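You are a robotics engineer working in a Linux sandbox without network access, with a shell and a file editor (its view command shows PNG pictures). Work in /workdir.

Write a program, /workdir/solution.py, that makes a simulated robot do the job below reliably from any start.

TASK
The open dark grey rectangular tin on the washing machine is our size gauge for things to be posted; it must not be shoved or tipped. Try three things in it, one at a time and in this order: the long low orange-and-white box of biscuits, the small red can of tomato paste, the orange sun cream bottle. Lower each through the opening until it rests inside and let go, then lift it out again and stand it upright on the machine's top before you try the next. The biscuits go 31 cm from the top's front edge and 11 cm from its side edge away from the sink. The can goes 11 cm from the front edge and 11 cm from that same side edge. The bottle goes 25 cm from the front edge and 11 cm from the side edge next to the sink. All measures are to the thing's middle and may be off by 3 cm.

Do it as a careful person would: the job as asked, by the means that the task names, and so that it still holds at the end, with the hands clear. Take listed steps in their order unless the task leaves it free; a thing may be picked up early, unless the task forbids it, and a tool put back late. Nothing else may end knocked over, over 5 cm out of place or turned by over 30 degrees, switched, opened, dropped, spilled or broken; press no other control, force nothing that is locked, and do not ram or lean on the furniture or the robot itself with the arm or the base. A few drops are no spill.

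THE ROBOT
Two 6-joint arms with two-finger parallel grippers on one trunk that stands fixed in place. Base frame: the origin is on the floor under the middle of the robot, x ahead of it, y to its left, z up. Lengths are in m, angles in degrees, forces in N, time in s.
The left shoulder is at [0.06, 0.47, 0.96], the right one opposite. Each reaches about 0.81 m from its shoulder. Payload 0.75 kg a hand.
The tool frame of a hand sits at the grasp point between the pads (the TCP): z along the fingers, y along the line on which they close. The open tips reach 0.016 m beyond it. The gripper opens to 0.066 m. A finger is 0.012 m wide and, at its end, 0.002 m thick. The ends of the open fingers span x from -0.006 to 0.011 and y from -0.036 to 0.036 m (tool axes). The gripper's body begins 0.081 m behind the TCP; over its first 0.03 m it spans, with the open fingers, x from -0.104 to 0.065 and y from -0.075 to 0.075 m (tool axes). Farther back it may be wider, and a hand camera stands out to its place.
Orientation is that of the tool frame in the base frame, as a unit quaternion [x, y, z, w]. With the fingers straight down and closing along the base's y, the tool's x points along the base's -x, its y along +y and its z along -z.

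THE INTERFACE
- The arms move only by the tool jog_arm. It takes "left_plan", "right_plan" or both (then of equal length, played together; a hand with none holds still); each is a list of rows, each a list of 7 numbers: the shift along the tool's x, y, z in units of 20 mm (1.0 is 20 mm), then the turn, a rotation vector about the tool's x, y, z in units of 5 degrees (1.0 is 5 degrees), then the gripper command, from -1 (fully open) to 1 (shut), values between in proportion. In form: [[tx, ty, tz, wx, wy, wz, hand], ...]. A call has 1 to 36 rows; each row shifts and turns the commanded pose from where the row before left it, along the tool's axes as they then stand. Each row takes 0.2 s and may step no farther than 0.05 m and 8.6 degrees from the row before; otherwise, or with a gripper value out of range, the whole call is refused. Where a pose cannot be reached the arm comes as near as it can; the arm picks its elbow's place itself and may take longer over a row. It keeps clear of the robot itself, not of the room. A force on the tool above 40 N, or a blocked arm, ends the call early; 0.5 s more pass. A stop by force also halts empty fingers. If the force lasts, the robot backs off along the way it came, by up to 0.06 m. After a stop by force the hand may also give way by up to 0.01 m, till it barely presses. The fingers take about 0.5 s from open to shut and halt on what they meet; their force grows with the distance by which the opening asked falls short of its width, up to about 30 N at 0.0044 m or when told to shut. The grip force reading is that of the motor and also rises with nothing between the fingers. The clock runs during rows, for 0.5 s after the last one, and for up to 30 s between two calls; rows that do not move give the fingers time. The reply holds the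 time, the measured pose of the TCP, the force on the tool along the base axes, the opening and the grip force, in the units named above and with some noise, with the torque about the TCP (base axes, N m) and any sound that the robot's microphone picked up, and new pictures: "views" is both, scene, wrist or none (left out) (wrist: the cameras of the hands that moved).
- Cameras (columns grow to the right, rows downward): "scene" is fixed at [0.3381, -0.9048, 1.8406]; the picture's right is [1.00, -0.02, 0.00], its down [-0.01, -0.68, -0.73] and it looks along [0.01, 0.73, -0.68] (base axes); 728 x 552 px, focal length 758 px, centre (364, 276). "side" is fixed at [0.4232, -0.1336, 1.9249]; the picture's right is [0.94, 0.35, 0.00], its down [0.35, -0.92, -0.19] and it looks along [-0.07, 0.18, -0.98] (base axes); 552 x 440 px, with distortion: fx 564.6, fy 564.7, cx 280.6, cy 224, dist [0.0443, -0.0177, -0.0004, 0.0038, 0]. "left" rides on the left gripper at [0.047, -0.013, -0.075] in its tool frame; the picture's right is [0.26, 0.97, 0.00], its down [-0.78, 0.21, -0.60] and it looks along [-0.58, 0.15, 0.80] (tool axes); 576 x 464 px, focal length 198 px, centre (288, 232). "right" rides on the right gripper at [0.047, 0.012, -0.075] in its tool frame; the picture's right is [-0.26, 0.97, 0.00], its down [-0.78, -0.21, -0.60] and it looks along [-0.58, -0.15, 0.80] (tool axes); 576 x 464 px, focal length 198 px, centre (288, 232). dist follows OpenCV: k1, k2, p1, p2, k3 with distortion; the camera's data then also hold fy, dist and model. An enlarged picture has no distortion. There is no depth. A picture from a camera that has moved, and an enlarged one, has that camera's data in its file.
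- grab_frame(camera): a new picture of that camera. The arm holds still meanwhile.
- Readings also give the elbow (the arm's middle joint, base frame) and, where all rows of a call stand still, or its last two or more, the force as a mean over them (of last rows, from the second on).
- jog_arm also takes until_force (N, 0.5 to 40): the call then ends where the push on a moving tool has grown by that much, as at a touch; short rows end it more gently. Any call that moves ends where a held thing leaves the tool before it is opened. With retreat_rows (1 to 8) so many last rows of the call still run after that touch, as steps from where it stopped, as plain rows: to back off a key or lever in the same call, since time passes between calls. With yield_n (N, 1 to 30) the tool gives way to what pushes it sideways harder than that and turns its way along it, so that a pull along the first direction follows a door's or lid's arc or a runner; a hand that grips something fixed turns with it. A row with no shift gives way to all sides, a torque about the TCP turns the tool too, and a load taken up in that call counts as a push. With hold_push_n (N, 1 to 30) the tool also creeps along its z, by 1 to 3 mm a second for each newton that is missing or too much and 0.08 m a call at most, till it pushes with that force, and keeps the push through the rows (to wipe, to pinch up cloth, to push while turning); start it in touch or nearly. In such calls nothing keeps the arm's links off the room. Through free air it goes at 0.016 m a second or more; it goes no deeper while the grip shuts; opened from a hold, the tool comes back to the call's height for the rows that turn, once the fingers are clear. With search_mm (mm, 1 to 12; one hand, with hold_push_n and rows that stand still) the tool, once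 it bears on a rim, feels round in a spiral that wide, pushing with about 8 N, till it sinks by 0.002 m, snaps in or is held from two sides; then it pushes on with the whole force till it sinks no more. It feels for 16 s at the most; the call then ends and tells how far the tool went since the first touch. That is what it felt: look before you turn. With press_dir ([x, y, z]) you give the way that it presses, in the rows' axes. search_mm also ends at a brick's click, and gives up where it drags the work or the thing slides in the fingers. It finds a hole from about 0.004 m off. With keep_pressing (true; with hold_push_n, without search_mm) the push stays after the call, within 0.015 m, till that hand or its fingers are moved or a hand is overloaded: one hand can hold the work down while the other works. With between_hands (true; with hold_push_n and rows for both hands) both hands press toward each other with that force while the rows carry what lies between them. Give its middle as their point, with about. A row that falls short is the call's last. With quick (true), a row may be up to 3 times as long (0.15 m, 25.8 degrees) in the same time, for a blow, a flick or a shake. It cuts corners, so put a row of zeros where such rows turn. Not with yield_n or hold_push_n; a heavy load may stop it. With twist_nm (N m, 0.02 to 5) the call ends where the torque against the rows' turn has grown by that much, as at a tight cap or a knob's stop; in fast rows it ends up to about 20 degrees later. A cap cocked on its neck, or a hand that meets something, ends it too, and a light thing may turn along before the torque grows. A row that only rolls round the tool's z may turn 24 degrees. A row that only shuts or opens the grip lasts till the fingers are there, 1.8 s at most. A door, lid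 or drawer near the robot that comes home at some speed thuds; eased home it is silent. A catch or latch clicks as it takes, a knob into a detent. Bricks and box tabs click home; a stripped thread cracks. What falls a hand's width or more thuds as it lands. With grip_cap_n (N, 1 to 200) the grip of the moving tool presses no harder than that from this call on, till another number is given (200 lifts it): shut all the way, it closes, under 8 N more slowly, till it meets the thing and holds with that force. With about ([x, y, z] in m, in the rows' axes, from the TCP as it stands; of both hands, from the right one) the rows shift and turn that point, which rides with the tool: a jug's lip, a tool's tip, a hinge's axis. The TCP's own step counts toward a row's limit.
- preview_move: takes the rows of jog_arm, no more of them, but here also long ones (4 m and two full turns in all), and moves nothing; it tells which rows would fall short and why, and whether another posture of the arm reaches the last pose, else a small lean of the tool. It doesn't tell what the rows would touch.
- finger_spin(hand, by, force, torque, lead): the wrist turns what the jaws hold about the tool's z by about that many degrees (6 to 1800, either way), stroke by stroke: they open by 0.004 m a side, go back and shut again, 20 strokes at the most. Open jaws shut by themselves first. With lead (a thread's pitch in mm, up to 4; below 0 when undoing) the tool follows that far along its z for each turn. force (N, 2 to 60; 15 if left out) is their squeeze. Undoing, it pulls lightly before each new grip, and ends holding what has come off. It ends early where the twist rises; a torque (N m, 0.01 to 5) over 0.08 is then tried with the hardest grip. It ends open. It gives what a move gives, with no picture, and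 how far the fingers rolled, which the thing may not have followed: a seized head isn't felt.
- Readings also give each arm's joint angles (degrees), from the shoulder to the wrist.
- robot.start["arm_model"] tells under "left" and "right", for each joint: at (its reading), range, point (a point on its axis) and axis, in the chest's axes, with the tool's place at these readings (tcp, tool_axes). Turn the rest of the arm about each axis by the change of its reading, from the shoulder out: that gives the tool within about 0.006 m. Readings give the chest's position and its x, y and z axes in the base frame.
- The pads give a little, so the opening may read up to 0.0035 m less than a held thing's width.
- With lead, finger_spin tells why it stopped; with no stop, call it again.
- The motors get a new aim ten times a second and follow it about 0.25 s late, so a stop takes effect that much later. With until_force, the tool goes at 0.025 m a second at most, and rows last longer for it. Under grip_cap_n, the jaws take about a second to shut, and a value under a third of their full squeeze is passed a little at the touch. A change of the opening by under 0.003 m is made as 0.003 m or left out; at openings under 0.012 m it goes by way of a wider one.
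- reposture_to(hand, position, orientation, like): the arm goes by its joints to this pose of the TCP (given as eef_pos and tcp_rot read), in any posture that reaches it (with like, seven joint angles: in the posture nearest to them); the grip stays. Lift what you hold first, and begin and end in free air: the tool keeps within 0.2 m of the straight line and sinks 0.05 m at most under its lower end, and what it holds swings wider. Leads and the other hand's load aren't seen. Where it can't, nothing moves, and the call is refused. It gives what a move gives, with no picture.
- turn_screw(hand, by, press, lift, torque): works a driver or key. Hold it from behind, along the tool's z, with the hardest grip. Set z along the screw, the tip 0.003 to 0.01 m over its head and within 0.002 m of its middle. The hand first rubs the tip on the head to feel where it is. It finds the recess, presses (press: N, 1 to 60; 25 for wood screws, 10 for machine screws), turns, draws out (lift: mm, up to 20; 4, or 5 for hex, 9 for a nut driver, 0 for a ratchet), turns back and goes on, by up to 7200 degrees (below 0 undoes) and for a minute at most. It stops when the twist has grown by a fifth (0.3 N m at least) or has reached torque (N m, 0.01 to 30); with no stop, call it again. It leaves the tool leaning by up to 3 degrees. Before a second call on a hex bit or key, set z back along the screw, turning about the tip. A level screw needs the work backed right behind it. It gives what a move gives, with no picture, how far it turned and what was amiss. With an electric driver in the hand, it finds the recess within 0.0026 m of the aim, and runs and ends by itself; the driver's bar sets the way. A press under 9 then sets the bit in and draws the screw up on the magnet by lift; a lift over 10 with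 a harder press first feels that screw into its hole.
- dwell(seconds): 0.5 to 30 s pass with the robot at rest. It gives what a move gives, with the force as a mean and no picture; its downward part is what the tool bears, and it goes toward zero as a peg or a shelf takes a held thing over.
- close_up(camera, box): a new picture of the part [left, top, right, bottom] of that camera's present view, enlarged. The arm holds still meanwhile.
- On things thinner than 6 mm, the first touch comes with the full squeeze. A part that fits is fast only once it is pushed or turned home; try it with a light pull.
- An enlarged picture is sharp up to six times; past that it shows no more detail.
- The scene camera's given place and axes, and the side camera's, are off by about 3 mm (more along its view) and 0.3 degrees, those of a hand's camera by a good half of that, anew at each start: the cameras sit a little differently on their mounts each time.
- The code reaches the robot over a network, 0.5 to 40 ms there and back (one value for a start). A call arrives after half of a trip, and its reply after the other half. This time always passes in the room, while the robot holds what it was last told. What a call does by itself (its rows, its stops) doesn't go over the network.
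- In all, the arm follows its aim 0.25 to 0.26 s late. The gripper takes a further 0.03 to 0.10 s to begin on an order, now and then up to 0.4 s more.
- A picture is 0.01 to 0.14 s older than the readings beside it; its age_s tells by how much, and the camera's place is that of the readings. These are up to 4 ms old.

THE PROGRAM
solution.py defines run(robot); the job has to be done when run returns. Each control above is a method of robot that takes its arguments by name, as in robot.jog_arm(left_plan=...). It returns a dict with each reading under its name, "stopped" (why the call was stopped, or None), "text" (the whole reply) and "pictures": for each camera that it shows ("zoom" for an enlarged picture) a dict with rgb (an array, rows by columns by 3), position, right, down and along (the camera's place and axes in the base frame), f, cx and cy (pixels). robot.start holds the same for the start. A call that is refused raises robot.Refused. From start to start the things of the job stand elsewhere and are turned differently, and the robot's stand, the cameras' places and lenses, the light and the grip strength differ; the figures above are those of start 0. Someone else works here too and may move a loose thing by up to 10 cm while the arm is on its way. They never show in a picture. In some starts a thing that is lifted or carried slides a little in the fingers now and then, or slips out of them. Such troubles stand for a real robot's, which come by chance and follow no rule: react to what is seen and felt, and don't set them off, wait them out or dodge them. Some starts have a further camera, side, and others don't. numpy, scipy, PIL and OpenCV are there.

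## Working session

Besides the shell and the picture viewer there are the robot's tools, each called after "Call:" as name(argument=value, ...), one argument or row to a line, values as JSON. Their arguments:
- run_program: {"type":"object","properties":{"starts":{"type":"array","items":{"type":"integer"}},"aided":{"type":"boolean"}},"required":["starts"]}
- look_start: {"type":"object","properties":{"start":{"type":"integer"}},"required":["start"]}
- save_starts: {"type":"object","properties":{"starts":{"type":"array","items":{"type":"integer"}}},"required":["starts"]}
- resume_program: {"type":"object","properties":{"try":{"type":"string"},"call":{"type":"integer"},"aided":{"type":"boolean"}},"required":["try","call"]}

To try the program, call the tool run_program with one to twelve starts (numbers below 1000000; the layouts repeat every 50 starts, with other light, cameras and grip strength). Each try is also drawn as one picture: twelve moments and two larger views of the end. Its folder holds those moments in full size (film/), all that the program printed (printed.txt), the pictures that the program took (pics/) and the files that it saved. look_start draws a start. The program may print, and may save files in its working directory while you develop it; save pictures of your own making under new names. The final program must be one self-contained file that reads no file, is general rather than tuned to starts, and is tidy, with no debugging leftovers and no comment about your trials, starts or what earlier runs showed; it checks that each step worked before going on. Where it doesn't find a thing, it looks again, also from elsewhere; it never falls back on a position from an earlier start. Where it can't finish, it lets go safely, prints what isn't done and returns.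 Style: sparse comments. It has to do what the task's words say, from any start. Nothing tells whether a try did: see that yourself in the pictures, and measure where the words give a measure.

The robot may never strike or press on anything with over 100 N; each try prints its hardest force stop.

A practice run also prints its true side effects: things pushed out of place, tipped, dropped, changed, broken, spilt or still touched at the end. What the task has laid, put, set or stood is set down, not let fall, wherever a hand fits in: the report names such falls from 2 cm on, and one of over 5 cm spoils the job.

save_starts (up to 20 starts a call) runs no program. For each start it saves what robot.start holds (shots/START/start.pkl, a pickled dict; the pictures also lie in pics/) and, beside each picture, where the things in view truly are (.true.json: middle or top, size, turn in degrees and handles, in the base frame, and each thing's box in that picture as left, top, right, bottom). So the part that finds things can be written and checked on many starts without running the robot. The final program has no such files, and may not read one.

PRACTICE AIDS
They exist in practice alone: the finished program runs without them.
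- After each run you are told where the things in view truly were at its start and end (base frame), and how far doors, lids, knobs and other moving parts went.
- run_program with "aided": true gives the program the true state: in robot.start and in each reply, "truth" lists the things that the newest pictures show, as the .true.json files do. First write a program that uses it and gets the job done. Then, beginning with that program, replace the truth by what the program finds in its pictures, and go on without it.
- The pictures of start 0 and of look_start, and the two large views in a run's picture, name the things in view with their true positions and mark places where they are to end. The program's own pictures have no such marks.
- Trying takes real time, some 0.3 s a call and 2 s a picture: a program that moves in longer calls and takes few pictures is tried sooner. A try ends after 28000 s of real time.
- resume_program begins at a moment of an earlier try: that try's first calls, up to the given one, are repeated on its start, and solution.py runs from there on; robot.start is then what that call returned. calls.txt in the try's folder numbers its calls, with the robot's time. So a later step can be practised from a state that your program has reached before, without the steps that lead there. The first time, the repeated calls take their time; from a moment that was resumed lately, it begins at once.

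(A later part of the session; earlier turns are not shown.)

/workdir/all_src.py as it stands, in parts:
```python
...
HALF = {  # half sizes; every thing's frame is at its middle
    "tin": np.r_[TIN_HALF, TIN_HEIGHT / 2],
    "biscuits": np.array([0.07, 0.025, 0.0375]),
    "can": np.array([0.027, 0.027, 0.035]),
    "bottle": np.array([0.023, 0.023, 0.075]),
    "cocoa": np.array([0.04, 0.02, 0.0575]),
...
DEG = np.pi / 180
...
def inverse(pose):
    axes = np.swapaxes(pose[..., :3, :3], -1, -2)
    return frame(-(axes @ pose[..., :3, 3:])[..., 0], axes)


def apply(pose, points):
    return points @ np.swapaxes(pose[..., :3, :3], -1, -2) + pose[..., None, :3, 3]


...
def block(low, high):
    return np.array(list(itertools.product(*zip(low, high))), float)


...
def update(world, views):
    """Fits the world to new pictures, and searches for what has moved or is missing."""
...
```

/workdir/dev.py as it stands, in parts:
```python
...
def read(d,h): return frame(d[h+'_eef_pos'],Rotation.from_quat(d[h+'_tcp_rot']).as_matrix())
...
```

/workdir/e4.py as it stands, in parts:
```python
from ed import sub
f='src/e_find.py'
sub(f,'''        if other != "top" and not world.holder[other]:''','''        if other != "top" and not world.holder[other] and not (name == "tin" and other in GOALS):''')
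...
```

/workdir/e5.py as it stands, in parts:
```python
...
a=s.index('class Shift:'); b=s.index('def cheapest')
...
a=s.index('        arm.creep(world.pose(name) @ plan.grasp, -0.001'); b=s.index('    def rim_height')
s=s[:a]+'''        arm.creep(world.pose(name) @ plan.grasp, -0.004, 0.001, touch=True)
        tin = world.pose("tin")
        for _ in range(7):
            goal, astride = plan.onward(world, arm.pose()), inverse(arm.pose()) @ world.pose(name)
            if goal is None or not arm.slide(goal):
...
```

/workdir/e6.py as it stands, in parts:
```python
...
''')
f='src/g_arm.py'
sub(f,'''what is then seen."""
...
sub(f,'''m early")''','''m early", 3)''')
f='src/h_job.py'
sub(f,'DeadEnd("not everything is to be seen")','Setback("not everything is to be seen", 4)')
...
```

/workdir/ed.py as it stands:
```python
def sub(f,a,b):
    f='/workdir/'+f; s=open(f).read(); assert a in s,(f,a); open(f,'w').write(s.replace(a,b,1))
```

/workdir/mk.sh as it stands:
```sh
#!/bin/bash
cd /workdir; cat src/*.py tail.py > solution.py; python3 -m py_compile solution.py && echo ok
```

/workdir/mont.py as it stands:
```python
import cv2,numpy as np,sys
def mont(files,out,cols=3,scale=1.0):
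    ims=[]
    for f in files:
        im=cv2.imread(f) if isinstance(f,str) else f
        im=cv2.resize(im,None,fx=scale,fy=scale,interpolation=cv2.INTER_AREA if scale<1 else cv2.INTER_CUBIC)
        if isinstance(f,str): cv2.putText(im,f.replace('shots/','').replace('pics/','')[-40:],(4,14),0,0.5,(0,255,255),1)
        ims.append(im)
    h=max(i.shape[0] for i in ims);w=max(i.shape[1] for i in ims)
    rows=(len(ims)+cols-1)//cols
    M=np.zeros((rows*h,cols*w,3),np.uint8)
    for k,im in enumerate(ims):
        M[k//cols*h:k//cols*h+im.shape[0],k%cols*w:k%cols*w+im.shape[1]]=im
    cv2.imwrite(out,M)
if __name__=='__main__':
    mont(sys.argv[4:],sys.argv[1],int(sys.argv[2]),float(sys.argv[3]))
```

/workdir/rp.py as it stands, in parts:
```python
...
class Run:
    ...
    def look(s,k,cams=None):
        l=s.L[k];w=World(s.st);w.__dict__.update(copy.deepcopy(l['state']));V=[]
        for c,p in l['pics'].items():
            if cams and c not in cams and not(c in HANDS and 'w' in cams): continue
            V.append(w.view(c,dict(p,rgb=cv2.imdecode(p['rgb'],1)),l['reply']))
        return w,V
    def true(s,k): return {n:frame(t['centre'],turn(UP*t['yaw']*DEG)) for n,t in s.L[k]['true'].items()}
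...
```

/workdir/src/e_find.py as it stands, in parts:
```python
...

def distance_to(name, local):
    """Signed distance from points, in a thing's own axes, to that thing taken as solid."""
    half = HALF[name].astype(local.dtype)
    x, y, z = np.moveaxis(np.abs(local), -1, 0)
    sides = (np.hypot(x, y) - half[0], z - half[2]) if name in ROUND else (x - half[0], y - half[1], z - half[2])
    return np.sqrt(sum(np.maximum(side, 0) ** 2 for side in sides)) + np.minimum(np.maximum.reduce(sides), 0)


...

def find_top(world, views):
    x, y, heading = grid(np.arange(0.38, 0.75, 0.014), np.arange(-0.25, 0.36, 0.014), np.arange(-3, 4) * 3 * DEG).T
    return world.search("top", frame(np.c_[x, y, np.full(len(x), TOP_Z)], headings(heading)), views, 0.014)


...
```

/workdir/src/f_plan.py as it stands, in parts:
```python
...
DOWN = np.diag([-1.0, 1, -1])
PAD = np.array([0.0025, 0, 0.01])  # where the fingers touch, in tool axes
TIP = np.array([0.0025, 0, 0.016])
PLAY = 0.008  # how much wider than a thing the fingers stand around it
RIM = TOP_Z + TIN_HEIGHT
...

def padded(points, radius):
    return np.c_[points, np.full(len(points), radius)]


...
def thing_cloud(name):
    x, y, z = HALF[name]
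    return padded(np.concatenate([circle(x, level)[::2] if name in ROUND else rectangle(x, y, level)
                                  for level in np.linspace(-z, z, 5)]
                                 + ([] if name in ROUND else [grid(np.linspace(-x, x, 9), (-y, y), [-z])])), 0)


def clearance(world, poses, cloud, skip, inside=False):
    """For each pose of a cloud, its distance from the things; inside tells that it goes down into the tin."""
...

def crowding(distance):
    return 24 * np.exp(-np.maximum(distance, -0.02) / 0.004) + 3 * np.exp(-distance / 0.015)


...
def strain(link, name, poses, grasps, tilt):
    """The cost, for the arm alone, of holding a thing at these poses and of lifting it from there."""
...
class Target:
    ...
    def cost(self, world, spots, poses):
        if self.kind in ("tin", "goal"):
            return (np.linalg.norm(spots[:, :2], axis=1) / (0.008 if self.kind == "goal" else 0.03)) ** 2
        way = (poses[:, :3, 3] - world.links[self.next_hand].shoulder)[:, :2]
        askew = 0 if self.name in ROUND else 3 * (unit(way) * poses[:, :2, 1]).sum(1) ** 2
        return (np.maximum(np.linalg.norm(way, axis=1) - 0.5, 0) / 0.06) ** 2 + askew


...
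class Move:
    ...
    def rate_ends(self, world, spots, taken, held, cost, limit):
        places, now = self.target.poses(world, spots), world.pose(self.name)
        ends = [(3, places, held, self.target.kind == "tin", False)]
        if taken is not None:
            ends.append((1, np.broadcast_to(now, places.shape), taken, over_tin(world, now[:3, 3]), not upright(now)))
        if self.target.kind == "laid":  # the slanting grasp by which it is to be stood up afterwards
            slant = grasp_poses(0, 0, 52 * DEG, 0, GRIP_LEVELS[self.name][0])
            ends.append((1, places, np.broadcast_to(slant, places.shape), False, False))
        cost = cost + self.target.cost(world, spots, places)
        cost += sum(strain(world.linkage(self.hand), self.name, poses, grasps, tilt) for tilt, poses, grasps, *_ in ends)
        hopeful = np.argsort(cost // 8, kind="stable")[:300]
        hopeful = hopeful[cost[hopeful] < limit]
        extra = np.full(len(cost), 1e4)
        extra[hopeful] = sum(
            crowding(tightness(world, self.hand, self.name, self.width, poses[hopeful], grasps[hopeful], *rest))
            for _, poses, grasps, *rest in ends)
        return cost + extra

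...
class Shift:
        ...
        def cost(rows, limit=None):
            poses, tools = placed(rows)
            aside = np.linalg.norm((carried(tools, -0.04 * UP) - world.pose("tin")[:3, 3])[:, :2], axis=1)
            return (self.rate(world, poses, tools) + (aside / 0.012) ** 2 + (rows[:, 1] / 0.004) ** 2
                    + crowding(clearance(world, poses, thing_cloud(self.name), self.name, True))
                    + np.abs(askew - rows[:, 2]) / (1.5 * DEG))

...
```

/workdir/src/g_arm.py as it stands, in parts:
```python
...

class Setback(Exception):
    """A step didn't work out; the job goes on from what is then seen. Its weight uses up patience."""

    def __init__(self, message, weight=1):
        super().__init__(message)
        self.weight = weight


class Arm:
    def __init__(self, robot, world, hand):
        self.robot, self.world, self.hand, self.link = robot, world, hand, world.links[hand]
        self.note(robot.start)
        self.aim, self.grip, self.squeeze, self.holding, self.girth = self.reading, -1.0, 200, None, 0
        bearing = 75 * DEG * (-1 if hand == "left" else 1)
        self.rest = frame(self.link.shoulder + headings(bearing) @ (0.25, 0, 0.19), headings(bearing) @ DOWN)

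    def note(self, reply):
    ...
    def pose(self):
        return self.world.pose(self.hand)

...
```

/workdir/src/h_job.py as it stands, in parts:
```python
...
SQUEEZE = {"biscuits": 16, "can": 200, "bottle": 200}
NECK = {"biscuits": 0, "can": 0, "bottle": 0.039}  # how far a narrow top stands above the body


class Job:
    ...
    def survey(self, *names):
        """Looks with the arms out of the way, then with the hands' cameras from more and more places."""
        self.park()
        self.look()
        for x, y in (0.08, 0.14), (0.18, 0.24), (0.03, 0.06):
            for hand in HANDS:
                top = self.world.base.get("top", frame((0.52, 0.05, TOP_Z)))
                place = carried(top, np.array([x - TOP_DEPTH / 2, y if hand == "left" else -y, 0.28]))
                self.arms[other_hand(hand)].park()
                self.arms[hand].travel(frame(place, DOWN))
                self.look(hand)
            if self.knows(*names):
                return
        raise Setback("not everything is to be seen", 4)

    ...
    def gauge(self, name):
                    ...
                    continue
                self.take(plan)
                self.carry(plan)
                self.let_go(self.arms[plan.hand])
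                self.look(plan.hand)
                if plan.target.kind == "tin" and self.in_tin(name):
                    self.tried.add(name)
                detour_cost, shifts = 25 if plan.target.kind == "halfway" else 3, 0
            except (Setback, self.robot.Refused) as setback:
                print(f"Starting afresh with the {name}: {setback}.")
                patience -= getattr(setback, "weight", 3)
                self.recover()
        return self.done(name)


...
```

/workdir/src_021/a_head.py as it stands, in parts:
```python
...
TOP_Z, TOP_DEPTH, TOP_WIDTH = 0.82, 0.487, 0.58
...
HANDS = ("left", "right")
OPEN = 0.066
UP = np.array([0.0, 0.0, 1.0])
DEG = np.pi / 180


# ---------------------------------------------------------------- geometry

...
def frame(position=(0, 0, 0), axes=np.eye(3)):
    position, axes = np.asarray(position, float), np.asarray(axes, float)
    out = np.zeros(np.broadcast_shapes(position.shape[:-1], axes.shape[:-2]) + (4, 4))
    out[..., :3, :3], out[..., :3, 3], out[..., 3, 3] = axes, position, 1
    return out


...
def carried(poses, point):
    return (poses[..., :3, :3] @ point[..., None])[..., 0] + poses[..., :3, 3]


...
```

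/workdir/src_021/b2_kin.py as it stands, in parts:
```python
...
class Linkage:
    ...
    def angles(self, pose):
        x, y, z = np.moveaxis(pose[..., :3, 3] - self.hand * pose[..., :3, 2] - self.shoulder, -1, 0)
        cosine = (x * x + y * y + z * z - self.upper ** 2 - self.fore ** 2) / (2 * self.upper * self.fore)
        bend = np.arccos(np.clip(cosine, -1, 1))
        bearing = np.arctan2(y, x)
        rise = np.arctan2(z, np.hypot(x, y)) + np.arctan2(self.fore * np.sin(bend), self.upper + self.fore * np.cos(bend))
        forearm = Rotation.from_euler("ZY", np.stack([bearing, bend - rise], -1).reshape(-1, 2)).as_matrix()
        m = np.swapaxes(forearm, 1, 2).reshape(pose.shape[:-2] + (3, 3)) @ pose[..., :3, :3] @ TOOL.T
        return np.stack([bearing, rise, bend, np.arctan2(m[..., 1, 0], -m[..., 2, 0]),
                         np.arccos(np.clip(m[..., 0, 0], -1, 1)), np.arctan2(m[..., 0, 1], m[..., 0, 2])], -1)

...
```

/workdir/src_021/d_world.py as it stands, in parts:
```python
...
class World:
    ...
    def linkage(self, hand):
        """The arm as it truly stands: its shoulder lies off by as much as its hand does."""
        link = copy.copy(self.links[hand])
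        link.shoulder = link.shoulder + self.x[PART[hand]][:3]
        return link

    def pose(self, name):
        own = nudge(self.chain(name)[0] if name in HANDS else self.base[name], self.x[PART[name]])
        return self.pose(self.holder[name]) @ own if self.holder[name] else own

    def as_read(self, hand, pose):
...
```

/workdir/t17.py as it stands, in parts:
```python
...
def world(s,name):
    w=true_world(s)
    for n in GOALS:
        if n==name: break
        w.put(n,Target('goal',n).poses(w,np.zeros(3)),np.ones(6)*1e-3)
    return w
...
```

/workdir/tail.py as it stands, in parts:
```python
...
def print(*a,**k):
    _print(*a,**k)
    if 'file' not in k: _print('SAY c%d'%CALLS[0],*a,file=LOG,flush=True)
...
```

```bash
cd /workdir && sed -n 45,80p runs/027_start35/log.txt | cut -c1-200; echo; sed -n 108,151p runs/027_start33/log.txt | cut -c1-200
```

```text
    c50 t83.9 l n50 tcp [ 408.2  -35.6 1068.2] lag [-1.8  1.   0.7 -0.   0.3  0.1] str 0.600 w 48.2 gf 14 F 4 q 44.1 27.1 tau -1.4 0.3 P 1
LOOK 7 c54 t84.9 cpu 0.1 left [-6.4 -3.7 -0.9 -0.2  0.5 -0.5] 8/0.98  G[al 15 lev 24 roll 1.1 pitch 24.9] | top 15/0.97 | tin 15/0.95 e(3 7 -0 0.4d) | bis* 17/0.94 e(4 5 -1 -0.5d tilt 15/14) | can 10/
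     clear 100.0 true tin [0.44, -0.053, 0.87] -179.0
  creep from 175.1 to 116.0
    c55 t86.1 l n1 tcp [ 406.4  -37.8 1062.4] lag [-2.9 -1.1 -0.3 -0.1  0.6 -0.1] str 0.600 w 48.2 gf 14 F 5 q 44.9 26.5 tau -1.2 1.1 P 1
    c56 t86.8 l n1 tcp [ 410.   -36.5 1040.3] lag [-2.6 -0.3  1.8  0.   0.4 -0. ] str 0.597 w 48.2 gf 15 F 3 q 45.5 29.4 tau -0.9 0.7 P -0
    c57 t87.7 l n1 tcp [ 411.   -37.7 1023. ] lag [-2.1  0.2  0.8 -0.1  0.4 -0.2] str 0.597 w 48.2 gf 15 F 6 q 46.0 31.6 tau -1.2 -0.0 P -0
    c58 t88.5 l n1 tcp [ 412.4  -38.3 1011.4] lag [-0.7  0.5 -2.1  0.3  0.6  0.1] str 0.596 w 48.2 gf 14 F 24 q 47.2 31.4 tau -1.6 -1.9 P -1
  crept to 118.4 (116.0) in 4, off [1.5 0.9 0.1 0.1 0.2 0.1]
LOOK 8 c62 t89.5 cpu 0.1 left [-0.2 -0.3 -0.  -0.   0.   0.1] 8/0.99  G[al 15 lev 24 roll 1.4 pitch 24.9] | top 14/0.95 | tin 10/0.99 e(3 7 -0 0.5d) | bis* 18/0.95 e(3 5 -1 0.7d tilt 10/9) | can 10/0.
     clear 74.7 true tin [0.44, -0.053, 0.87] -179.0
  creep from 118.2 to 55.0
    c63 t90.7 l n1 tcp [412.7 -40.9 989.2] lag [-0.4  0.9  0.1  0.2  0.6  0.2] str 0.595 w 48.2 gf 15 F 6 q 49.2 31.5 tau -1.2 -0.0 P -0
    c64 t91.4 l n1 tcp [412.9 -42.2 970. ] lag [-0.5  1.3  1.2 -0.1  0.4  0.2] str 0.594 w 48.2 gf 14 F 3 q 50.0 33.5 tau -1.3 0.9 P 1
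    c65 t92.1 l n1 tcp [413.  -43.1 954.5] lag [-0.7  1.3 -2.5  0.5  0.6  0.1] str 0.594 w 48.2 gf 14 F 32 q 51.5 33.3 tau -1.1 -3.0 P -4
    c66 t92.8 l n1 tcp [413.2 -43.7 950.4] lag [-1.   1.3 -1.8  0.7  0.6  0.1] str 0.594 w 48.2 gf 14 F 22 q 51.9 33.3 tau -1.7 -1.6 P 0
  crept to 56.2 (55.0) in 4, off [-0.3  0.   0.1  0.3  0.  -0.1]
LOOK 9 c70 t93.8 cpu 0.2 left [-0.4  0.4 -0.2 -0.1 -0.4  0.2] 12/0.96  G[al 15 lev 24 roll 1.4 pitch 24.9] | top 14/0.95 | tin 13/0.99 e(4 7 -0 0.5d) | bis* 14/0.92 e(3 7 -2 0.5d tilt 7/5) | can 11/0.
     clear 29.3 true tin [0.439, -0.053, 0.87] -179.0
  creep from 56.2 to 20.0
    c71 t95.0 l n1 tcp [412.7 -45.5 936.7] lag [-1.4  0.5  2.9  0.2  0.1 -0.1] str 0.593 w 48.2 gf 14 F 4 q 52.7 34.4 tau -1.2 0.9 P 1
    c72 t95.8 l n1 tcp [412.9 -44.9 921.4] lag [-1.9  1.  -0.1  0.6  0.3  0. ] str 0.593 w 48.2 gf 14 F 18 q 53.9 34.7 tau -1.7 -1.2 P 0
    c73 t96.6 l n1 tcp [413.4 -46.1 917.6] lag [-2.   0.3  1.4  0.4  0.3 -0.1] str 0.593 w 48.2 gf 15 F 10 q 54.3 34.7 tau -1.4 -0.4 P -0
  crept to 23.0 (20.0) in 3, off [-0.5 -0.5 -0.1 -0.2 -0.2 -0.1]
LOOK 10 c77 t97.6 cpu 0.1 left [-0.  -0.3  0.2 -0.   0.  -0. ] 12/0.91  G[al 15 lev 24 roll 0.1 pitch 24.8] | top 13/0.96 | tin 16/0.93 e(3 6 -0 0.5d) | bis* 12/0.85 e(4 6 -1 0.7d tilt 5/4) | can 11/0
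     clear 12.2 true tin [0.438, -0.053, 0.87] -179.0
  creep from 22.2 to -3.0
    c78 t98.8 l n1 tcp [414.5 -48.8 906.1] lag [-0.4  0.4  1.5  0.3  0.3 -0.3] str 0.592 w 48.2 gf 15 F 4 q 55.2 34.9 tau -1.8 1.2 P 3
    c79 t99.5 l n1 tcp [414.3 -48.3 896.6] lag [ 0.1  1.3 -1.   0.6  0.6 -0.1] str 0.592 w 48.2 gf 14 F 17 q 56.1 34.8 tau -2.0 -0.9 P 2
    c80 t100.2 l n1 tcp [414.5 -48.7 896.3] lag [0.6 1.9 1.3 0.7 0.5 0. ] str 0.592 w 48.2 gf 15 F 15 q 56.2 34.8 tau -1.5 -0.9 P -0
    c81 t101.0 l n1 tcp [415.2 -50.3 895.5] lag [ 1.8  1.1  5.6  0.2 -0.  -0.1] str 0.592 w 48.3 gf 15 F 4 q 56.3 34.9 tau -2.4 1.0 P 5
    c82 t101.7 l n1 tcp [415.3 -50.5 895.3] lag [ 1.2 -0.9 -2.4  0.  -0.  -0.1] str 0.592 w 48.2 gf 14 F 19 q 56.3 35.0 tau -0.9 2.6 P 1
  crept to 0.7 (-3.0) in 5, off [ 1.4 -1.  -0.2 -0.4 -0.6 -0.1]
LOOK 11 c86 t102.7 cpu 0.1 left [-0.2  0.1  0.2 -0.  -0.  -0. ] 9/0.86  G[al 15 lev 24 roll -0.2 pitch 26.8] | top 13/0.95 | tin 15/0.91 e(3 7 -0 0.5d) | bis* 10/0.87 e(4 6 -1 0.6d tilt 4/3) | can 11/
     clear 0.2 true tin [0.438, -0.054, 0.87] -179.0
    c87 t104.3 l n3 tcp [414.7 -50.4 895.3] lag [ 0.8 -0.9 -2.6  0.1  0.1 -0.1] str 0.592 w 56.4 gf 1 F 6 q 56.3 35.0 tau -0.0 0.7 P -4

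     clear 8.6 true tin [0.51, -0.013, 0.87] 167.0
  creep from 15.5 to 0.0
    c118 t136.9 l n1 tcp [485.7 -13.8 906.2] lag [ 2.5  0.8  6.8 -0.2 -0.5 -0.1] str 0.591 w 57.0 gf 0 F 6 q 53.9 36.1 tau -3.0 1.2 P 8
    c119 t137.6 l n1 tcp [485.  -13.6 897.7] lag [ 2.6  0.7  4.5 -0.1 -0.2 -0.1] str 0.590 w 57.0 gf 0 F 29 q 54.6 36.2 tau -2.4 -2.1 P 2
    c120 t138.3 l n1 tcp [485.  -13.7 895.9] lag [ 2.8  0.6  5.  -0.2 -0.2  0.3] str 0.590 w 57.0 gf 0 F 4 q 54.9 35.9 tau -2.4 1.3 P 5
    c121 t139.0 l n1 tcp [484.9 -13.8 893. ] lag [ 2.9  0.3  4.1 -0.3 -0.3  0.4] str 0.590 w 57.0 gf 0 F 11 q 54.9 36.3 tau -2.4 2.3 P 7
  crept to -0.6 (0.0) in 4, off [ 0.2 -0.3 -0.  -0.2 -0.1  0.3]
    c122 t141.2 l n7 tcp [485.  -13.8 892.8] lag [ 3.   0.2  3.9 -0.2 -0.4  0.2] str 0.590 w 49.2 gf 14 F 7 q 54.9 36.3 tau -3.5 2.1 P 11
  creep from 0.0 to 25.0
    c123 t142.1 l n1 tcp [484.8 -14.5 905.2] lag [  0.3   3.  -19.5   1.8   1.5   0.4] str 0.592 w 49.0 gf 13 F 22 q 54.8 34.3 tau 2.1 -3.4 P -17
   !! call 124 stopped in row 1 (left hand): the force on the tool passed its limit at 40 N (the readings are from after the stop); the commanded pose is now the measured one []
    c124 t143.1 l n1 tcp [483.6 -14.3 902.1] lag [0. 0. 0. 0. 0. 0.] str 0.593 w 49.0 gf 13 F 10 q 54.8 34.8 tau 0.8 0.7 P -7
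    c125 t143.9 l n1 tcp [483.2 -13.8 902.6] lag [ -2.2   0.9 -18.6   1.2   1.1  -0. ] str 0.594 w 49.0 gf 13 F 14 q 54.7 34.8 tau 3.7 -3.2 P -23
    c126 t144.6 l n1 tcp [484.5 -13.3 911.1] lag [ -1.8   0.6 -28.2   1.9   1.6   0.1] str 0.594 w 49.0 gf 13 F 40 q 54.7 33.4 tau 7.9 0.4 P -35
    c127 t145.4 l n1 tcp [485.1 -13.6 921. ] lag [ -1.1   0.2 -27.8   2.1   1.8   0.2] str 0.595 w 49.0 gf 13 F 40 q 54.5 31.9 tau 7.7 0.5 P -35
  crept to 28.3 (25.0) in 5, off [ 0.9 -0.7  0.2  0.5  0.5  0.1]
LOOK 16 c131 t146.5 cpu 0.1 left [-0.1  0.  -0.1  0.   0.   0. ] 18/0.97  G[al 15 lev 22 roll -3.6 pitch 26.7] | top 18/0.98 | tin 21/0.93 e(-3 -1 0 0.2d) | bis* 13/0.93 e(-2 -0 -0 0.0d tilt 6/7) | ca
     clear 17.4 true tin [0.507, -0.013, 0.87] 166.0
  creep from 28.6 to 112.0
   !! call 132 stopped in row 1 (left hand): the force on the tool passed its limit at 40 N (the readings are from after the stop); the commanded pose is now the measured one []
    c132 t147.7 l n1 tcp [484.5 -13.  921.1] lag [0. 0. 0. 0. 0. 0.] str 0.596 w 49.0 gf 13 F 5 q 54.3 32.2 tau 0.6 -0.8 P -8
    c133 t148.4 l n1 tcp [484.5 -12.9 924.6] lag [ -0.4   0.8 -14.7   1.1   0.8  -0.1] str 0.596 w 49.0 gf 12 F 11 q 54.3 31.6 tau 3.9 -0.9 P -21
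    c134 t149.1 l n1 tcp [483.2 -11.6 930.7] lag [ -0.6   1.2 -33.5   2.3   1.9   0.2] str 0.597 w 49.0 gf 13 F 12 q 53.9 31.2 tau 7.4 -3.4 P -38
   !! call 135 stopped in row 1 (left hand): the force on the tool passed its limit at 40 N (the readings are from after the stop); the commanded pose is now the measured one []
    c135 t150.0 l n1 tcp [482.7 -11.2 932.5] lag [0. 0. 0. 0. 0. 0.] str 0.596 w 49.0 gf 13 F 19 q 53.5 31.5 tau 0.0 -2.1 P -8
    c136 t150.9 l n1 tcp [483.3 -12.  934. ] lag [ -0.8   0.9 -17.5   1.4   1.   -0. ] str 0.597 w 49.0 gf 13 F 10 q 53.5 31.3 tau 4.6 -1.5 P -25
   !! call 137 stopped in row 1 (left hand): the force on the tool passed its limit at 40 N (the readings are from after the stop); the commanded pose is now the measured one []
    c137 t152.3 l n1 tcp [483.2 -12.1 948.7] lag [0. 0. 0. 0. 0. 0.] str 0.597 w 49.0 gf 13 F 17 q 52.6 30.4 tau -0.2 -1.9 P -7
    c138 t153.1 l n1 tcp [482.8 -12.  952.7] lag [ -0.8   0.4 -16.    1.2   1.   -0. ] str 0.598 w 49.0 gf 13 F 19 q 52.6 29.8 tau 3.3 -3.7 P -22
    c139 t154.0 l n1 tcp [481.9 -10.5 963.3] lag [ -0.9   0.4 -30.2   2.3   2.1   0.3] str 0.598 w 49.0 gf 13 F 11 q 52.2 28.6 tau 6.3 -3.5 P -34
   !! call 140 stopped in row 1 (left hand): the force on the tool passed its limit at 40 N (the readings are from after the stop); the commanded pose is now the measured one []
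    c140 t154.9 l n1 tcp [482.  -10.6 965. ] lag [0. 0. 0. 0. 0. 0.] str 0.598 w 49.0 gf 12 F 32 q 51.9 28.9 tau -0.6 -3.3 P -6
    c141 t155.8 l n1 tcp [482.4 -11.6 976.7] lag [-0.1 -0.4 -8.4  0.9  0.8  0.2] str 0.599 w 49.0 gf 13 F 6 q 51.8 27.1 tau 2.7 -0.9 P -17
    c142 t156.5 l n1 tcp [482.2 -11.5 986. ] lag [  0.9  -2.4 -23.8   1.8   1.5  -0. ] str 0.599 w 49.0 gf 13 F 11 q 51.6 25.7 tau 5.2 -3.3 P -29
   !! call 143 stopped in row 1 (left hand): the force on the tool passed its limit at 40 N (the readings are from after the stop); the commanded pose is now the measured one []
    c143 t157.6 l n1 tcp [481.4 -10.3 990.6] lag [0. 0. 0. 0. 0. 0.] str 0.601 w 49.0 gf 13 F 35 q 51.3 25.3 tau -2.0 -3.2 P -1
   !! call 144 stopped in row 2 (left hand): the force on the tool passed its limit at 40 N (the readings are from after the stop); the commanded pose is now the measured one []
    c144 t158.7 l n1 tcp [480.8  -9.5 977.1] lag [0. 0. 0. 0. 0. 0.] str 0.599 w 49.0 gf 12 F 36 q 51.3 27.6 tau -1.8 -3.2 P -2
    c145 t159.4 l n1 tcp [480.9  -9.9 977.1] lag [ -0.9   0.5 -24.9   2.1   1.6  -0. ] str 0.600 w 49.0 gf 13 F 11 q 51.4 27.6 tau 5.4 -1.8 P -28
    c146 t160.2 l n1 tcp [481.2 -10.8 991.1] lag [ -0.4  -1.5 -35.4   2.7   2.2  -0. ] str 0.600 w 49.0 gf 14 F 18 q 50.2 27.4 tau 6.5 -1.5 P -32
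    c147 t160.9 l n1 tcp [ 481.2  -10.1 1007.2] lag [  0.3  -2.7 -34.8   2.5   2.1  -0. ] str 0.601 w 49.0 gf 12 F 23 q 49.2 26.6 tau 7.7 -1.6 P -37
  crept to 115.5 (112.0) in 16, off [ 1.3 -2.3  0.2  0.6  0.6 -0.1]
LOOK 17 c151 t161.9 cpu 0.2 left [0.1 0.2 0.2 0.  0.  0.1] 13/0.95  G[al 15 lev 22 roll -3.2 pitch 27.7] | top 20/0.99 | tin 17/0.93 e(-3 -2 0 0.5d) | bis* 20/0.93 e(-2 -0 -0 -0.2d tilt 5/6) | can 9/0
     clear 77.6 true tin [0.505, -0.012, 0.87] 165.0
```

```bash
cd /workdir && cat rp.py; ls *.py | tr '\n' ' '
```

```text
from dev import *
import sys
class Run:
    def __init__(s,d):
        s.dir=glob.glob(f'/workdir/runs/{d}*')[0]; s.st,s.L=pickle.load(open(s.dir+'/looks.pkl','rb'))
    def look(s,k,cams=None):
        l=s.L[k];w=World(s.st);w.__dict__.update(copy.deepcopy(l['state']));V=[]
        for c,p in l['pics'].items():
            if cams and c not in cams and not(c in HANDS and 'w' in cams): continue
            V.append(w.view(c,dict(p,rgb=cv2.imdecode(p['rgb'],1)),l['reply']))
        return w,V
    def true(s,k): return {n:frame(t['centre'],turn(UP*t['yaw']*DEG)) for n,t in s.L[k]['true'].items()}
def crop(w,v,name,im,size=300,half=.085):
    l=carried(inverse(w.pose(v.eye)),w.pose(name)[:3,3] if isinstance(name,str) else name);u=v.project(l);r=int(min(half*v.f/l[2],230))
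    return cv2.resize(cv2.getRectSubPix(im,(2*r,2*r),tuple(map(float,u))),(size,size),interpolation=cv2.INTER_CUBIC),u,r
def zoomdraw(w,v,name,size=300,half=.085,dots=True):
    im=np.clip((np.maximum(v.rgb[...,::-1],0)*.85)**.7*255,0,255).astype(np.uint8)
    c,u0,r=crop(w,v,name,im,size,half);m=w.last
    for i in np.flatnonzero(m['camera']==v.camera) if dots else []:
        u=m['uv'][i]+m['normals'][i]*(m['jacobian'][i]@m['step']); l=m['like'][i].sum()
        cv2.circle(c,tuple(np.round((((u-u0)/r+1)*size/2-.5)*8).astype(int)),8,(0,255,0) if l>.5 else (0,0,255),-1,cv2.LINE_AA,3)
    return c
if __name__=='__main__':
    R=Run(sys.argv[1]);ims=[]
    for k in eval(sys.argv[2]):
        w,V=R.look(k);sup=w.fit(V);print(k,{n:'%.0f/%.2f'%s for n,s in sup.items()})
        if len(sys.argv)>3:
            n=sys.argv[3];n=n if n in w.base else R.true(k)[n][:3,3]
            ims+=[zoomdraw(w,v,n,half=.06 if sys.argv[3]=='can' else .11) for v in V]+[np.zeros((300,300,3),np.uint8)]*(3-len(V))
        else: ims+=[cv2.resize(draw(w,v),(560,440)) for v in V]+[np.zeros((440,560,3),np.uint8)]*(3-len(V))
    mont(ims,'v/a.png',6 if len(sys.argv)>3 and len(ims)>6 else 3)
all_src.py dev.py e1.py e2.py e3.py e4.py e5.py e6.py e7.py ed.py exp1.py exp2.py exp3.py exp4_tail.py exp5_tail.py explib.py fingfit.py geo.py geo2.py geo3.py lay.py mont.py rp.py sol_dev_010.py sol_dev_014.py solution.py summ.py t1.py t10.py t11.py t12.py t13.py t14.py t15.py t16.py t17.py t18.py t19.py t2.py t20.py t3.py t4.py t5.py t6.py t7.py t8.py t9.py tail.py x1_tail.py x2_tail.py x3_tail.py x4_tail.py x5_tail.py 
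```

```bash
cd /workdir && cat dev.py | head -20; cat > t21.py <<'E'
from rp import *
np.set_printoptions(precision=1,suppress=True,linewidth=200)
for d,ks in (('027_start35',range(7,18)),('027_start33',range(8,18))):
    R=Run(d)
    for k in ks:
        w,V=R.look(k); update(w,V)
        T=inverse(w.pose('tin')); P=T@w.pose('biscuits')
        pts=apply(P,block(-HALF['biscuits'],HALF['biscuits']))
        low=pts[pts[:,2]<pts[:,2].mean()]
        t=R.L[k]['true']; Tt=R.true(k)
        e=(inverse(Tt['tin'])@Tt['biscuits'])
        c=clearance(w,w.pose('biscuits')[None],thing_cloud('biscuits'),'biscuits',True)[0]
        print(d[-2:],k,'pos',P[:3,3]*1e3,'true',e[:3,3]*1e3,'yaw %.1f'%((np.degrees(np.arctan2(P[1,0],P[0,0]))+90)%180-90),'z axis',P[:2,2]/DEG,'x ext',pts[:,0].min().round(4)*1e3,pts[:,0].max().round(4)*1e3,'y ext',pts[:,1].min().round(4)*1e3,pts[:,1].max().round(4)*1e3,'clear %.1f'%(c*1e3))
E
export OMP_NUM_THREADS=1 OPENBLAS_NUM_THREADS=1; python3 t21.py
```

```text
import pickle,glob,time,numpy as np,cv2,lay
from mont import mont
src=''.join(open(f).read() for f in sorted(glob.glob('/workdir/src/*.py')))
exec(compile(src,'/workdir/all_src.py','exec'),globals()); open('/workdir/all_src.py','w').write(src)
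np.set_printoptions(precision=4, suppress=True, linewidth=200)
NAMES={'box of biscuits':'biscuits','tin':'can','sun cream bottle':'bottle','biscuit tin':'tin','box of cocoa':'cocoa'}
def true_poses(T):
    out={}
    for n,t in T.items():
        if n in NAMES: out[NAMES[n]]=frame(t['centre'],turn(UP*t['yaw']*DEG))
        if n=='washer top': out['top']=frame(np.round((np.array(t['top'])-[.504,.074,.82])/.05)*.05+[.5085,.075,.82])
    return out
def read(d,h): return frame(d[h+'_eef_pos'],Rotation.from_quat(d[h+'_tcp_rot']).as_matrix())
def draw(w,view,scale=1):
    im=np.clip(view.rgb[...,::-1]*210,0,255).astype(np.uint8); im[view.free==0]//=2; im[view.free==0,0]+=30
    im=cv2.resize(im,None,fx=scale,fy=scale)
    m=w.last
    for i in np.flatnonzero(m['camera']==view.camera):
        u=m['uv'][i]+m['normals'][i]*(m['jacobian'][i]@m['step']); l=m['like'][i].sum()
        cv2.circle(im,tuple(np.round(((u+.5)*scale-.5)*8).astype(int)),8,(0,255,0) if l>.5 else (0,0,255),-1,cv2.LINE_AA,3)
35 7 pos [ 20.5   1.2 165.4] true [ 21.   -0.4 166. ] yaw -3.9 z axis [  5.8 -13.3] x ext -54.9 95.9 y ext -36.5 38.800000000000004 clear 65.3
35 8 pos [ 10.7  -2.9 109.2] true [ 10.9  -4.2 110. ] yaw -2.7 z axis [ 5.2 -8.8] x ext -63.8 85.3 y ext -36.7 30.900000000000002 clear 13.4
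35 9 pos [10.3 -0.4 47.5] true [10.  -0.2 49. ] yaw -2.0 z axis [ 3.9 -5.5] x ext -63.0 83.7 y ext -31.3 30.5 clear 0.8
35 10 pos [ 8.5  1.2 13.7] true [ 9.   0.8 15. ] yaw -1.8 z axis [ 3.  -3.4] x ext -64.19999999999999 81.19999999999999 y ext -28.2 30.5 clear 0.8
35 11 pos [ 8.6  5.7 -8.1] true [ 9.1  4.8 -7. ] yaw -1.9 z axis [ 0.7 -3.8] x ext -62.6 79.8 y ext -24.0 35.4 clear 2.2
35 12 pos [ 9.3  5.7 -8.5] true [ 9.1  5.8 -9. ] yaw -2.5 z axis [ 0. -0.] x ext -61.800000000000004 80.3 y ext -22.4 33.7 clear 1.7
35 13 pos [ 9.2  5.6 -8.5] true [ 9.1  5.8 -9. ] yaw -2.5 z axis [ 0. -0.] x ext -61.800000000000004 80.3 y ext -22.4 33.7 clear 1.7
35 14 pos [ 9.3  5.7 -8.5] true [ 9.1  5.8 -9. ] yaw -2.5 z axis [ 0.1 -0. ] x ext -61.800000000000004 80.3 y ext -22.3 33.7 clear 1.7
35 15 pos [ 9.4  5.5 -8.5] true [ 9.1  5.8 -9. ] yaw -2.5 z axis [ 0.1 -0. ] x ext -61.699999999999996 80.4 y ext -22.599999999999998 33.7 clear 1.6
35 16 pos [ 8.   7.6 16.7] true [ 8.  8. 18.] yaw -3.5 z axis [-3.7 -3.5] x ext -65.60000000000001 81.60000000000001 y ext -23.8 39.1 clear 0.4
35 17 pos [ 11.1   5.7 107.6] true [ 11.   5. 109.] yaw -4.5 z axis [-1.9 -9.1] x ext -61.800000000000004 83.9 y ext -30.3 41.7 clear 18.1
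33 8 pos [ 12.4   0.7 107.2] true [ 11.9   1.7 107. ] yaw -1.1 z axis [ 5.6 -4.1] x ext -61.6 86.4 y ext -28.299999999999997 29.6 clear 12.1
33 9 pos [ 8.9  0.6 48.1] true [ 8.8  2.  49. ] yaw -0.3 z axis [ 3.1 -2. ] x ext -63.2 81.0 y ext -26.1 27.2 clear 3.0
33 10 pos [ 9.9 -1.4  8.9] true [10.2  0.3  9. ] yaw -0.2 z axis [ 1.5 -0.4] x ext -61.1 81.0 y ext -26.9 24.1 clear 1.0
33 11 pos [ 6.8  4.7 -8.5] true [ 7.1  4.7 -8. ] yaw -0.8 z axis [ 0.5 -3.7] x ext -63.9 77.39999999999999 y ext -23.7 33.0 clear 4.6
33 12 pos [ 7.   5.2 -8.5] true [ 6.9  5.7 -9. ] yaw -0.6 z axis [ 0. -0.] x ext -63.3 77.3 y ext -20.6 30.900000000000002 clear 4.7
33 13 pos [ 7.   5.2 -8.6] true [ 6.9  5.7 -9. ] yaw -0.6 z axis [ 0. -0.] x ext -63.3 77.2 y ext -20.5 30.900000000000002 clear 4.8
33 14 pos [ 7.   5.1 -8.6] true [ 6.9  5.7 -9. ] yaw -0.8 z axis [ 0. -0.] x ext -63.3 77.39999999999999 y ext -20.9 31.0 clear 4.6
33 15 pos [ 7.1  5.  -8.6] true [ 6.9  5.7 -9. ] yaw -0.7 z axis [ 0. -0.] x ext -63.3 77.39999999999999 y ext -21.0 30.900000000000002 clear 4.6
33 16 pos [ 5.7  5.6 17.6] true [ 5.6  6.5 18. ] yaw -2.2 z axis [-6.4 -1. ] x ext -68.9 80.3 y ext -22.599999999999998 33.9 clear 1.7
33 17 pos [  5.6   5.1 107.9] true [  5.5   6.6 108. ] yaw -2.7 z axis [-3.  -4.5] x ext -67.3 78.5 y ext -26.0 36.2 clear 22.7
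```

```bash
cd /workdir && cp -r src src_027 && cat ed.py && awk 'length>120 {print FILENAME": "FNR": "length}' src/*.py && grep -n "DEV" src/*.py && python3 -m pyflakes all_src.py 2>&1 | head; python3 - <<'E'
import ast,re,glob
src=''.join(open(f).read() for f in sorted(glob.glob('/workdir/src/*.py')))
t=ast.parse(src)
names=set()
for n in ast.walk(t):
    if isinstance(n,(ast.FunctionDef,ast.ClassDef)): names.add(n.name)
    if isinstance(n,ast.Name) and isinstance(n.ctx,ast.Store): names.add(n.id)
    if isinstance(n,ast.Attribute) and isinstance(n.ctx,ast.Store): names.add(n.attr)
    if isinstance(n,ast.arg): names.add(n.arg)
for n in sorted(names):
    if len(re.findall(r'\b'+n+r'\b',src))<2: print('once',n)
for f in ast.walk(t):
    if isinstance(f,ast.FunctionDef):
        st={n.id for n in ast.walk(f) if isinstance(n,ast.Name) and isinstance(n.ctx,ast.Store)}|{a.arg for a in f.args.args}
        ld={n.id for n in ast.walk(f) if isinstance(n,ast.Name) and isinstance(n.ctx,ast.Load)}
        if st-ld-{'_','self'}: print(f.name,st-ld)
E
```

```text
def sub(f,a,b):
    f='/workdir/'+f; s=open(f).read(); assert a in s,(f,a); open(f,'w').write(s.replace(a,b,1))
src/b2_kin.py: 26: 122
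src/f_plan.py: 209: 121
src/d_world.py:207:        self.last = dict(m, like=like, step=step)  # DEV
src/f_plan.py:178:        self.best = best  # DEV
src/f_plan.py:237:        self.best = best  # DEV
python3.13: No module named pyflakes
cost {'limit'}
```

```bash
cd /workdir && python3 - <<'E'
from ed import sub
import re
# long lines
sub('src/b2_kin.py','''        rise = np.arctan2(z, np.hypot(x, y)) + np.arctan2(self.fore * np.sin(bend), self.upper + self.fore * np.cos(bend))
''','''        rise = np.arctan2(z, np.hypot(x, y))
        rise = rise + np.arctan2(self.fore * np.sin(bend), self.upper + self.fore * np.cos(bend))
''')
sub('src/f_plan.py','''        cost = cost + self.target.cost(world, spots, places)
        cost += sum(strain(world.linkage(self.hand), self.name, poses, grasps, tilt) for tilt, poses, grasps, *_ in ends)
''','''        link, cost = world.linkage(self.hand), cost + self.target.cost(world, spots, places)
        cost += sum(strain(link, self.name, poses, grasps, tilt) for tilt, poses, grasps, *_ in ends)
''')
# distances section
f=open('src/f_plan.py').read(); e=open('src/e_find.py').read()
a=f.index('def padded('); b=f.index('def crowding(')
clouds=f[a:b]; f=f[:a]+f[b:]
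a=e.index('def distance_to('); b=e.index('def find_top(')
dist=e[a:b]; e=e[:a]+e[b:]
open('src/d_z_room.py','w').write('# ---------------------------------------------------------------- distances\n\n'+dist+clouds)
open('src/f_plan.py','w').write(f); open('src/e_find.py','w').write(e)
# Setback and fingertip points belong at the head
g=open('src/g_arm.py').read(); a=g.index('class Setback('); b=g.index('class Arm:')
setback=g[a:b]; open('src/g_arm.py','w').write(g[:a]+g[b:])
sub('src/a_head.py','''DEG = np.pi / 180


''','''DEG = np.pi / 180


'''+setback)
sub('src/f_plan.py','''PAD = np.array([0.0025, 0, 0.01])  # where the fingers touch, in tool axes
TIP = np.array([0.0025, 0, 0.016])
''','')
sub('src/a_head.py','''OPEN = 0.066
''','''OPEN = 0.066
PAD = np.array([0.0025, 0, 0.01])  # where the fingers touch, in tool axes
TIP = np.array([0.0025, 0, 0.016])
''')
sub('src/d_world.py','''    def pose(self, name):
''','''    def pose(self, name):
        if name not in self.base:
            raise Setback(f"the {name} is lost from sight")
''')
sub('src/h_job.py','''        for x, y in (0.08, 0.14), (0.18, 0.24), (0.03, 0.06):
            for hand in HANDS:
                top = self.world.base.get("top", frame((0.52, 0.05, TOP_Z)))
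                place = carried(top, np.array([x - TOP_DEPTH / 2, y if hand == "left" else -y, 0.28]))
''','''        for x, y in (0.08, 0.14), (0.18, 0.24), (0.03, 0.06):
            for hand in HANDS:
                area = self.world.base.get("top", AHEAD)
                place = carried(area, np.array([x - TOP_DEPTH / 2, y if hand == "left" else -y, 0.28]))
''')
sub('src/h_job.py','''NECK = {''','''AHEAD = frame((0.5, 0, TOP_Z))  # where the hands' cameras begin to look for the top
NECK = {''')
sub('src/h_job.py','''AHEAD = frame((0.5, 0, TOP_Z))  # where the hands' cameras begin to look for the top
NECK = {"biscuits": 0, "can": 0, "bottle": 0.039}  # how far a narrow top stands above the body
''','''NECK = {"biscuits": 0, "can": 0, "bottle": 0.039}  # how far a narrow top stands above the body
AHEAD = frame((0.5, 0, TOP_Z))  # the area to search while the top isn't found
''')
sub('src/h_job.py','except (Setback, self.robot.Refused) as setback:','except (Setback, self.robot.Refused, np.linalg.LinAlgError) as setback:')
E
ls src; python3 -c "
import glob;print(sorted(glob.glob('src/*.py')))"; echo src/*.py; cat > mkfinal.sh <<'E'
#!/bin/bash
cd /workdir; cat src/*.py | grep -v '# DEV$' > solution.py; python3 -m py_compile solution.py && echo final ok
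E
chmod +x mkfinal.sh; ./mkfinal.sh; awk 'length>120' solution.py; grep -n -B3 '^# ------' solution.py | grep -v '^--$' | cut -c1-100 | head -60; tail -c 200 solution.py | od -c | tail -3; ./mk.sh
```

```text
a_head.py
b2_kin.py
b_shapes.py
c_vision.py
d_world.py
d_z_room.py
e_find.py
f_plan.py
g_arm.py
h_job.py
['src/a_head.py', 'src/b2_kin.py', 'src/b_shapes.py', 'src/c_vision.py', 'src/d_world.py', 'src/d_z_room.py', 'src/e_find.py', 'src/f_plan.py', 'src/g_arm.py', 'src/h_job.py']
src/a_head.py src/b2_kin.py src/b_shapes.py src/c_vision.py src/d_world.py src/d_z_room.py src/e_find.py src/f_plan.py src/g_arm.py src/h_job.py
final ok
38-        self.weight = weight
39-
40-
41:# ---------------------------------------------------------------- geometry
115-BALL = unit(grid((-1, 0, 1), (-1, 0, 1), (-1, 0, 1)).astype(float))
116-
117-
118:# ---------------------------------------------------------------- arm geometry
161-        return self.chain(angles)[0]
162-
163-
164:# ---------------------------------------------------------------- shapes
269-    return finger_parts(width) + [block(*limits) for limits in (*HAND_BLOCKS, HAND_CAMERA[hand])
270-
271-
272:# ---------------------------------------------------------------- pictures
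373-    return {key: column[keep] for key, column in table.items()}
374-
375-
376:# ---------------------------------------------------------------- the world as far as it is kno
638-        return best, support
639-
640-
641:# ---------------------------------------------------------------- distances
714-    return (np.minimum.reduce([z, TOP_DEPTH / 2 + 0.05 - x, sink]) - cloud[:, 3]).min(1)
715-
716-
717:# ---------------------------------------------------------------- finding things
813-    return support
814-
815-
816:# ---------------------------------------------------------------- planning
1084-            if shift.cost < best.cost and shift.onward(world, pose @ shift.grasp) is not None:
1085-                return shift
1086-    return best
1087:# ---------------------------------------------------------------- arm control
1290-        return True
1291-
1292-
1293:# ---------------------------------------------------------------- the job
0000260   d   i   n   g       i   t       a   t       i   t   s       p
0000300   l   a   c   e   .   "   )  \n
0000310
ok
```

```bash
cd /workdir && printf '\n\n' >> src/f_plan.py && ./mk.sh
```

```text
ok
```

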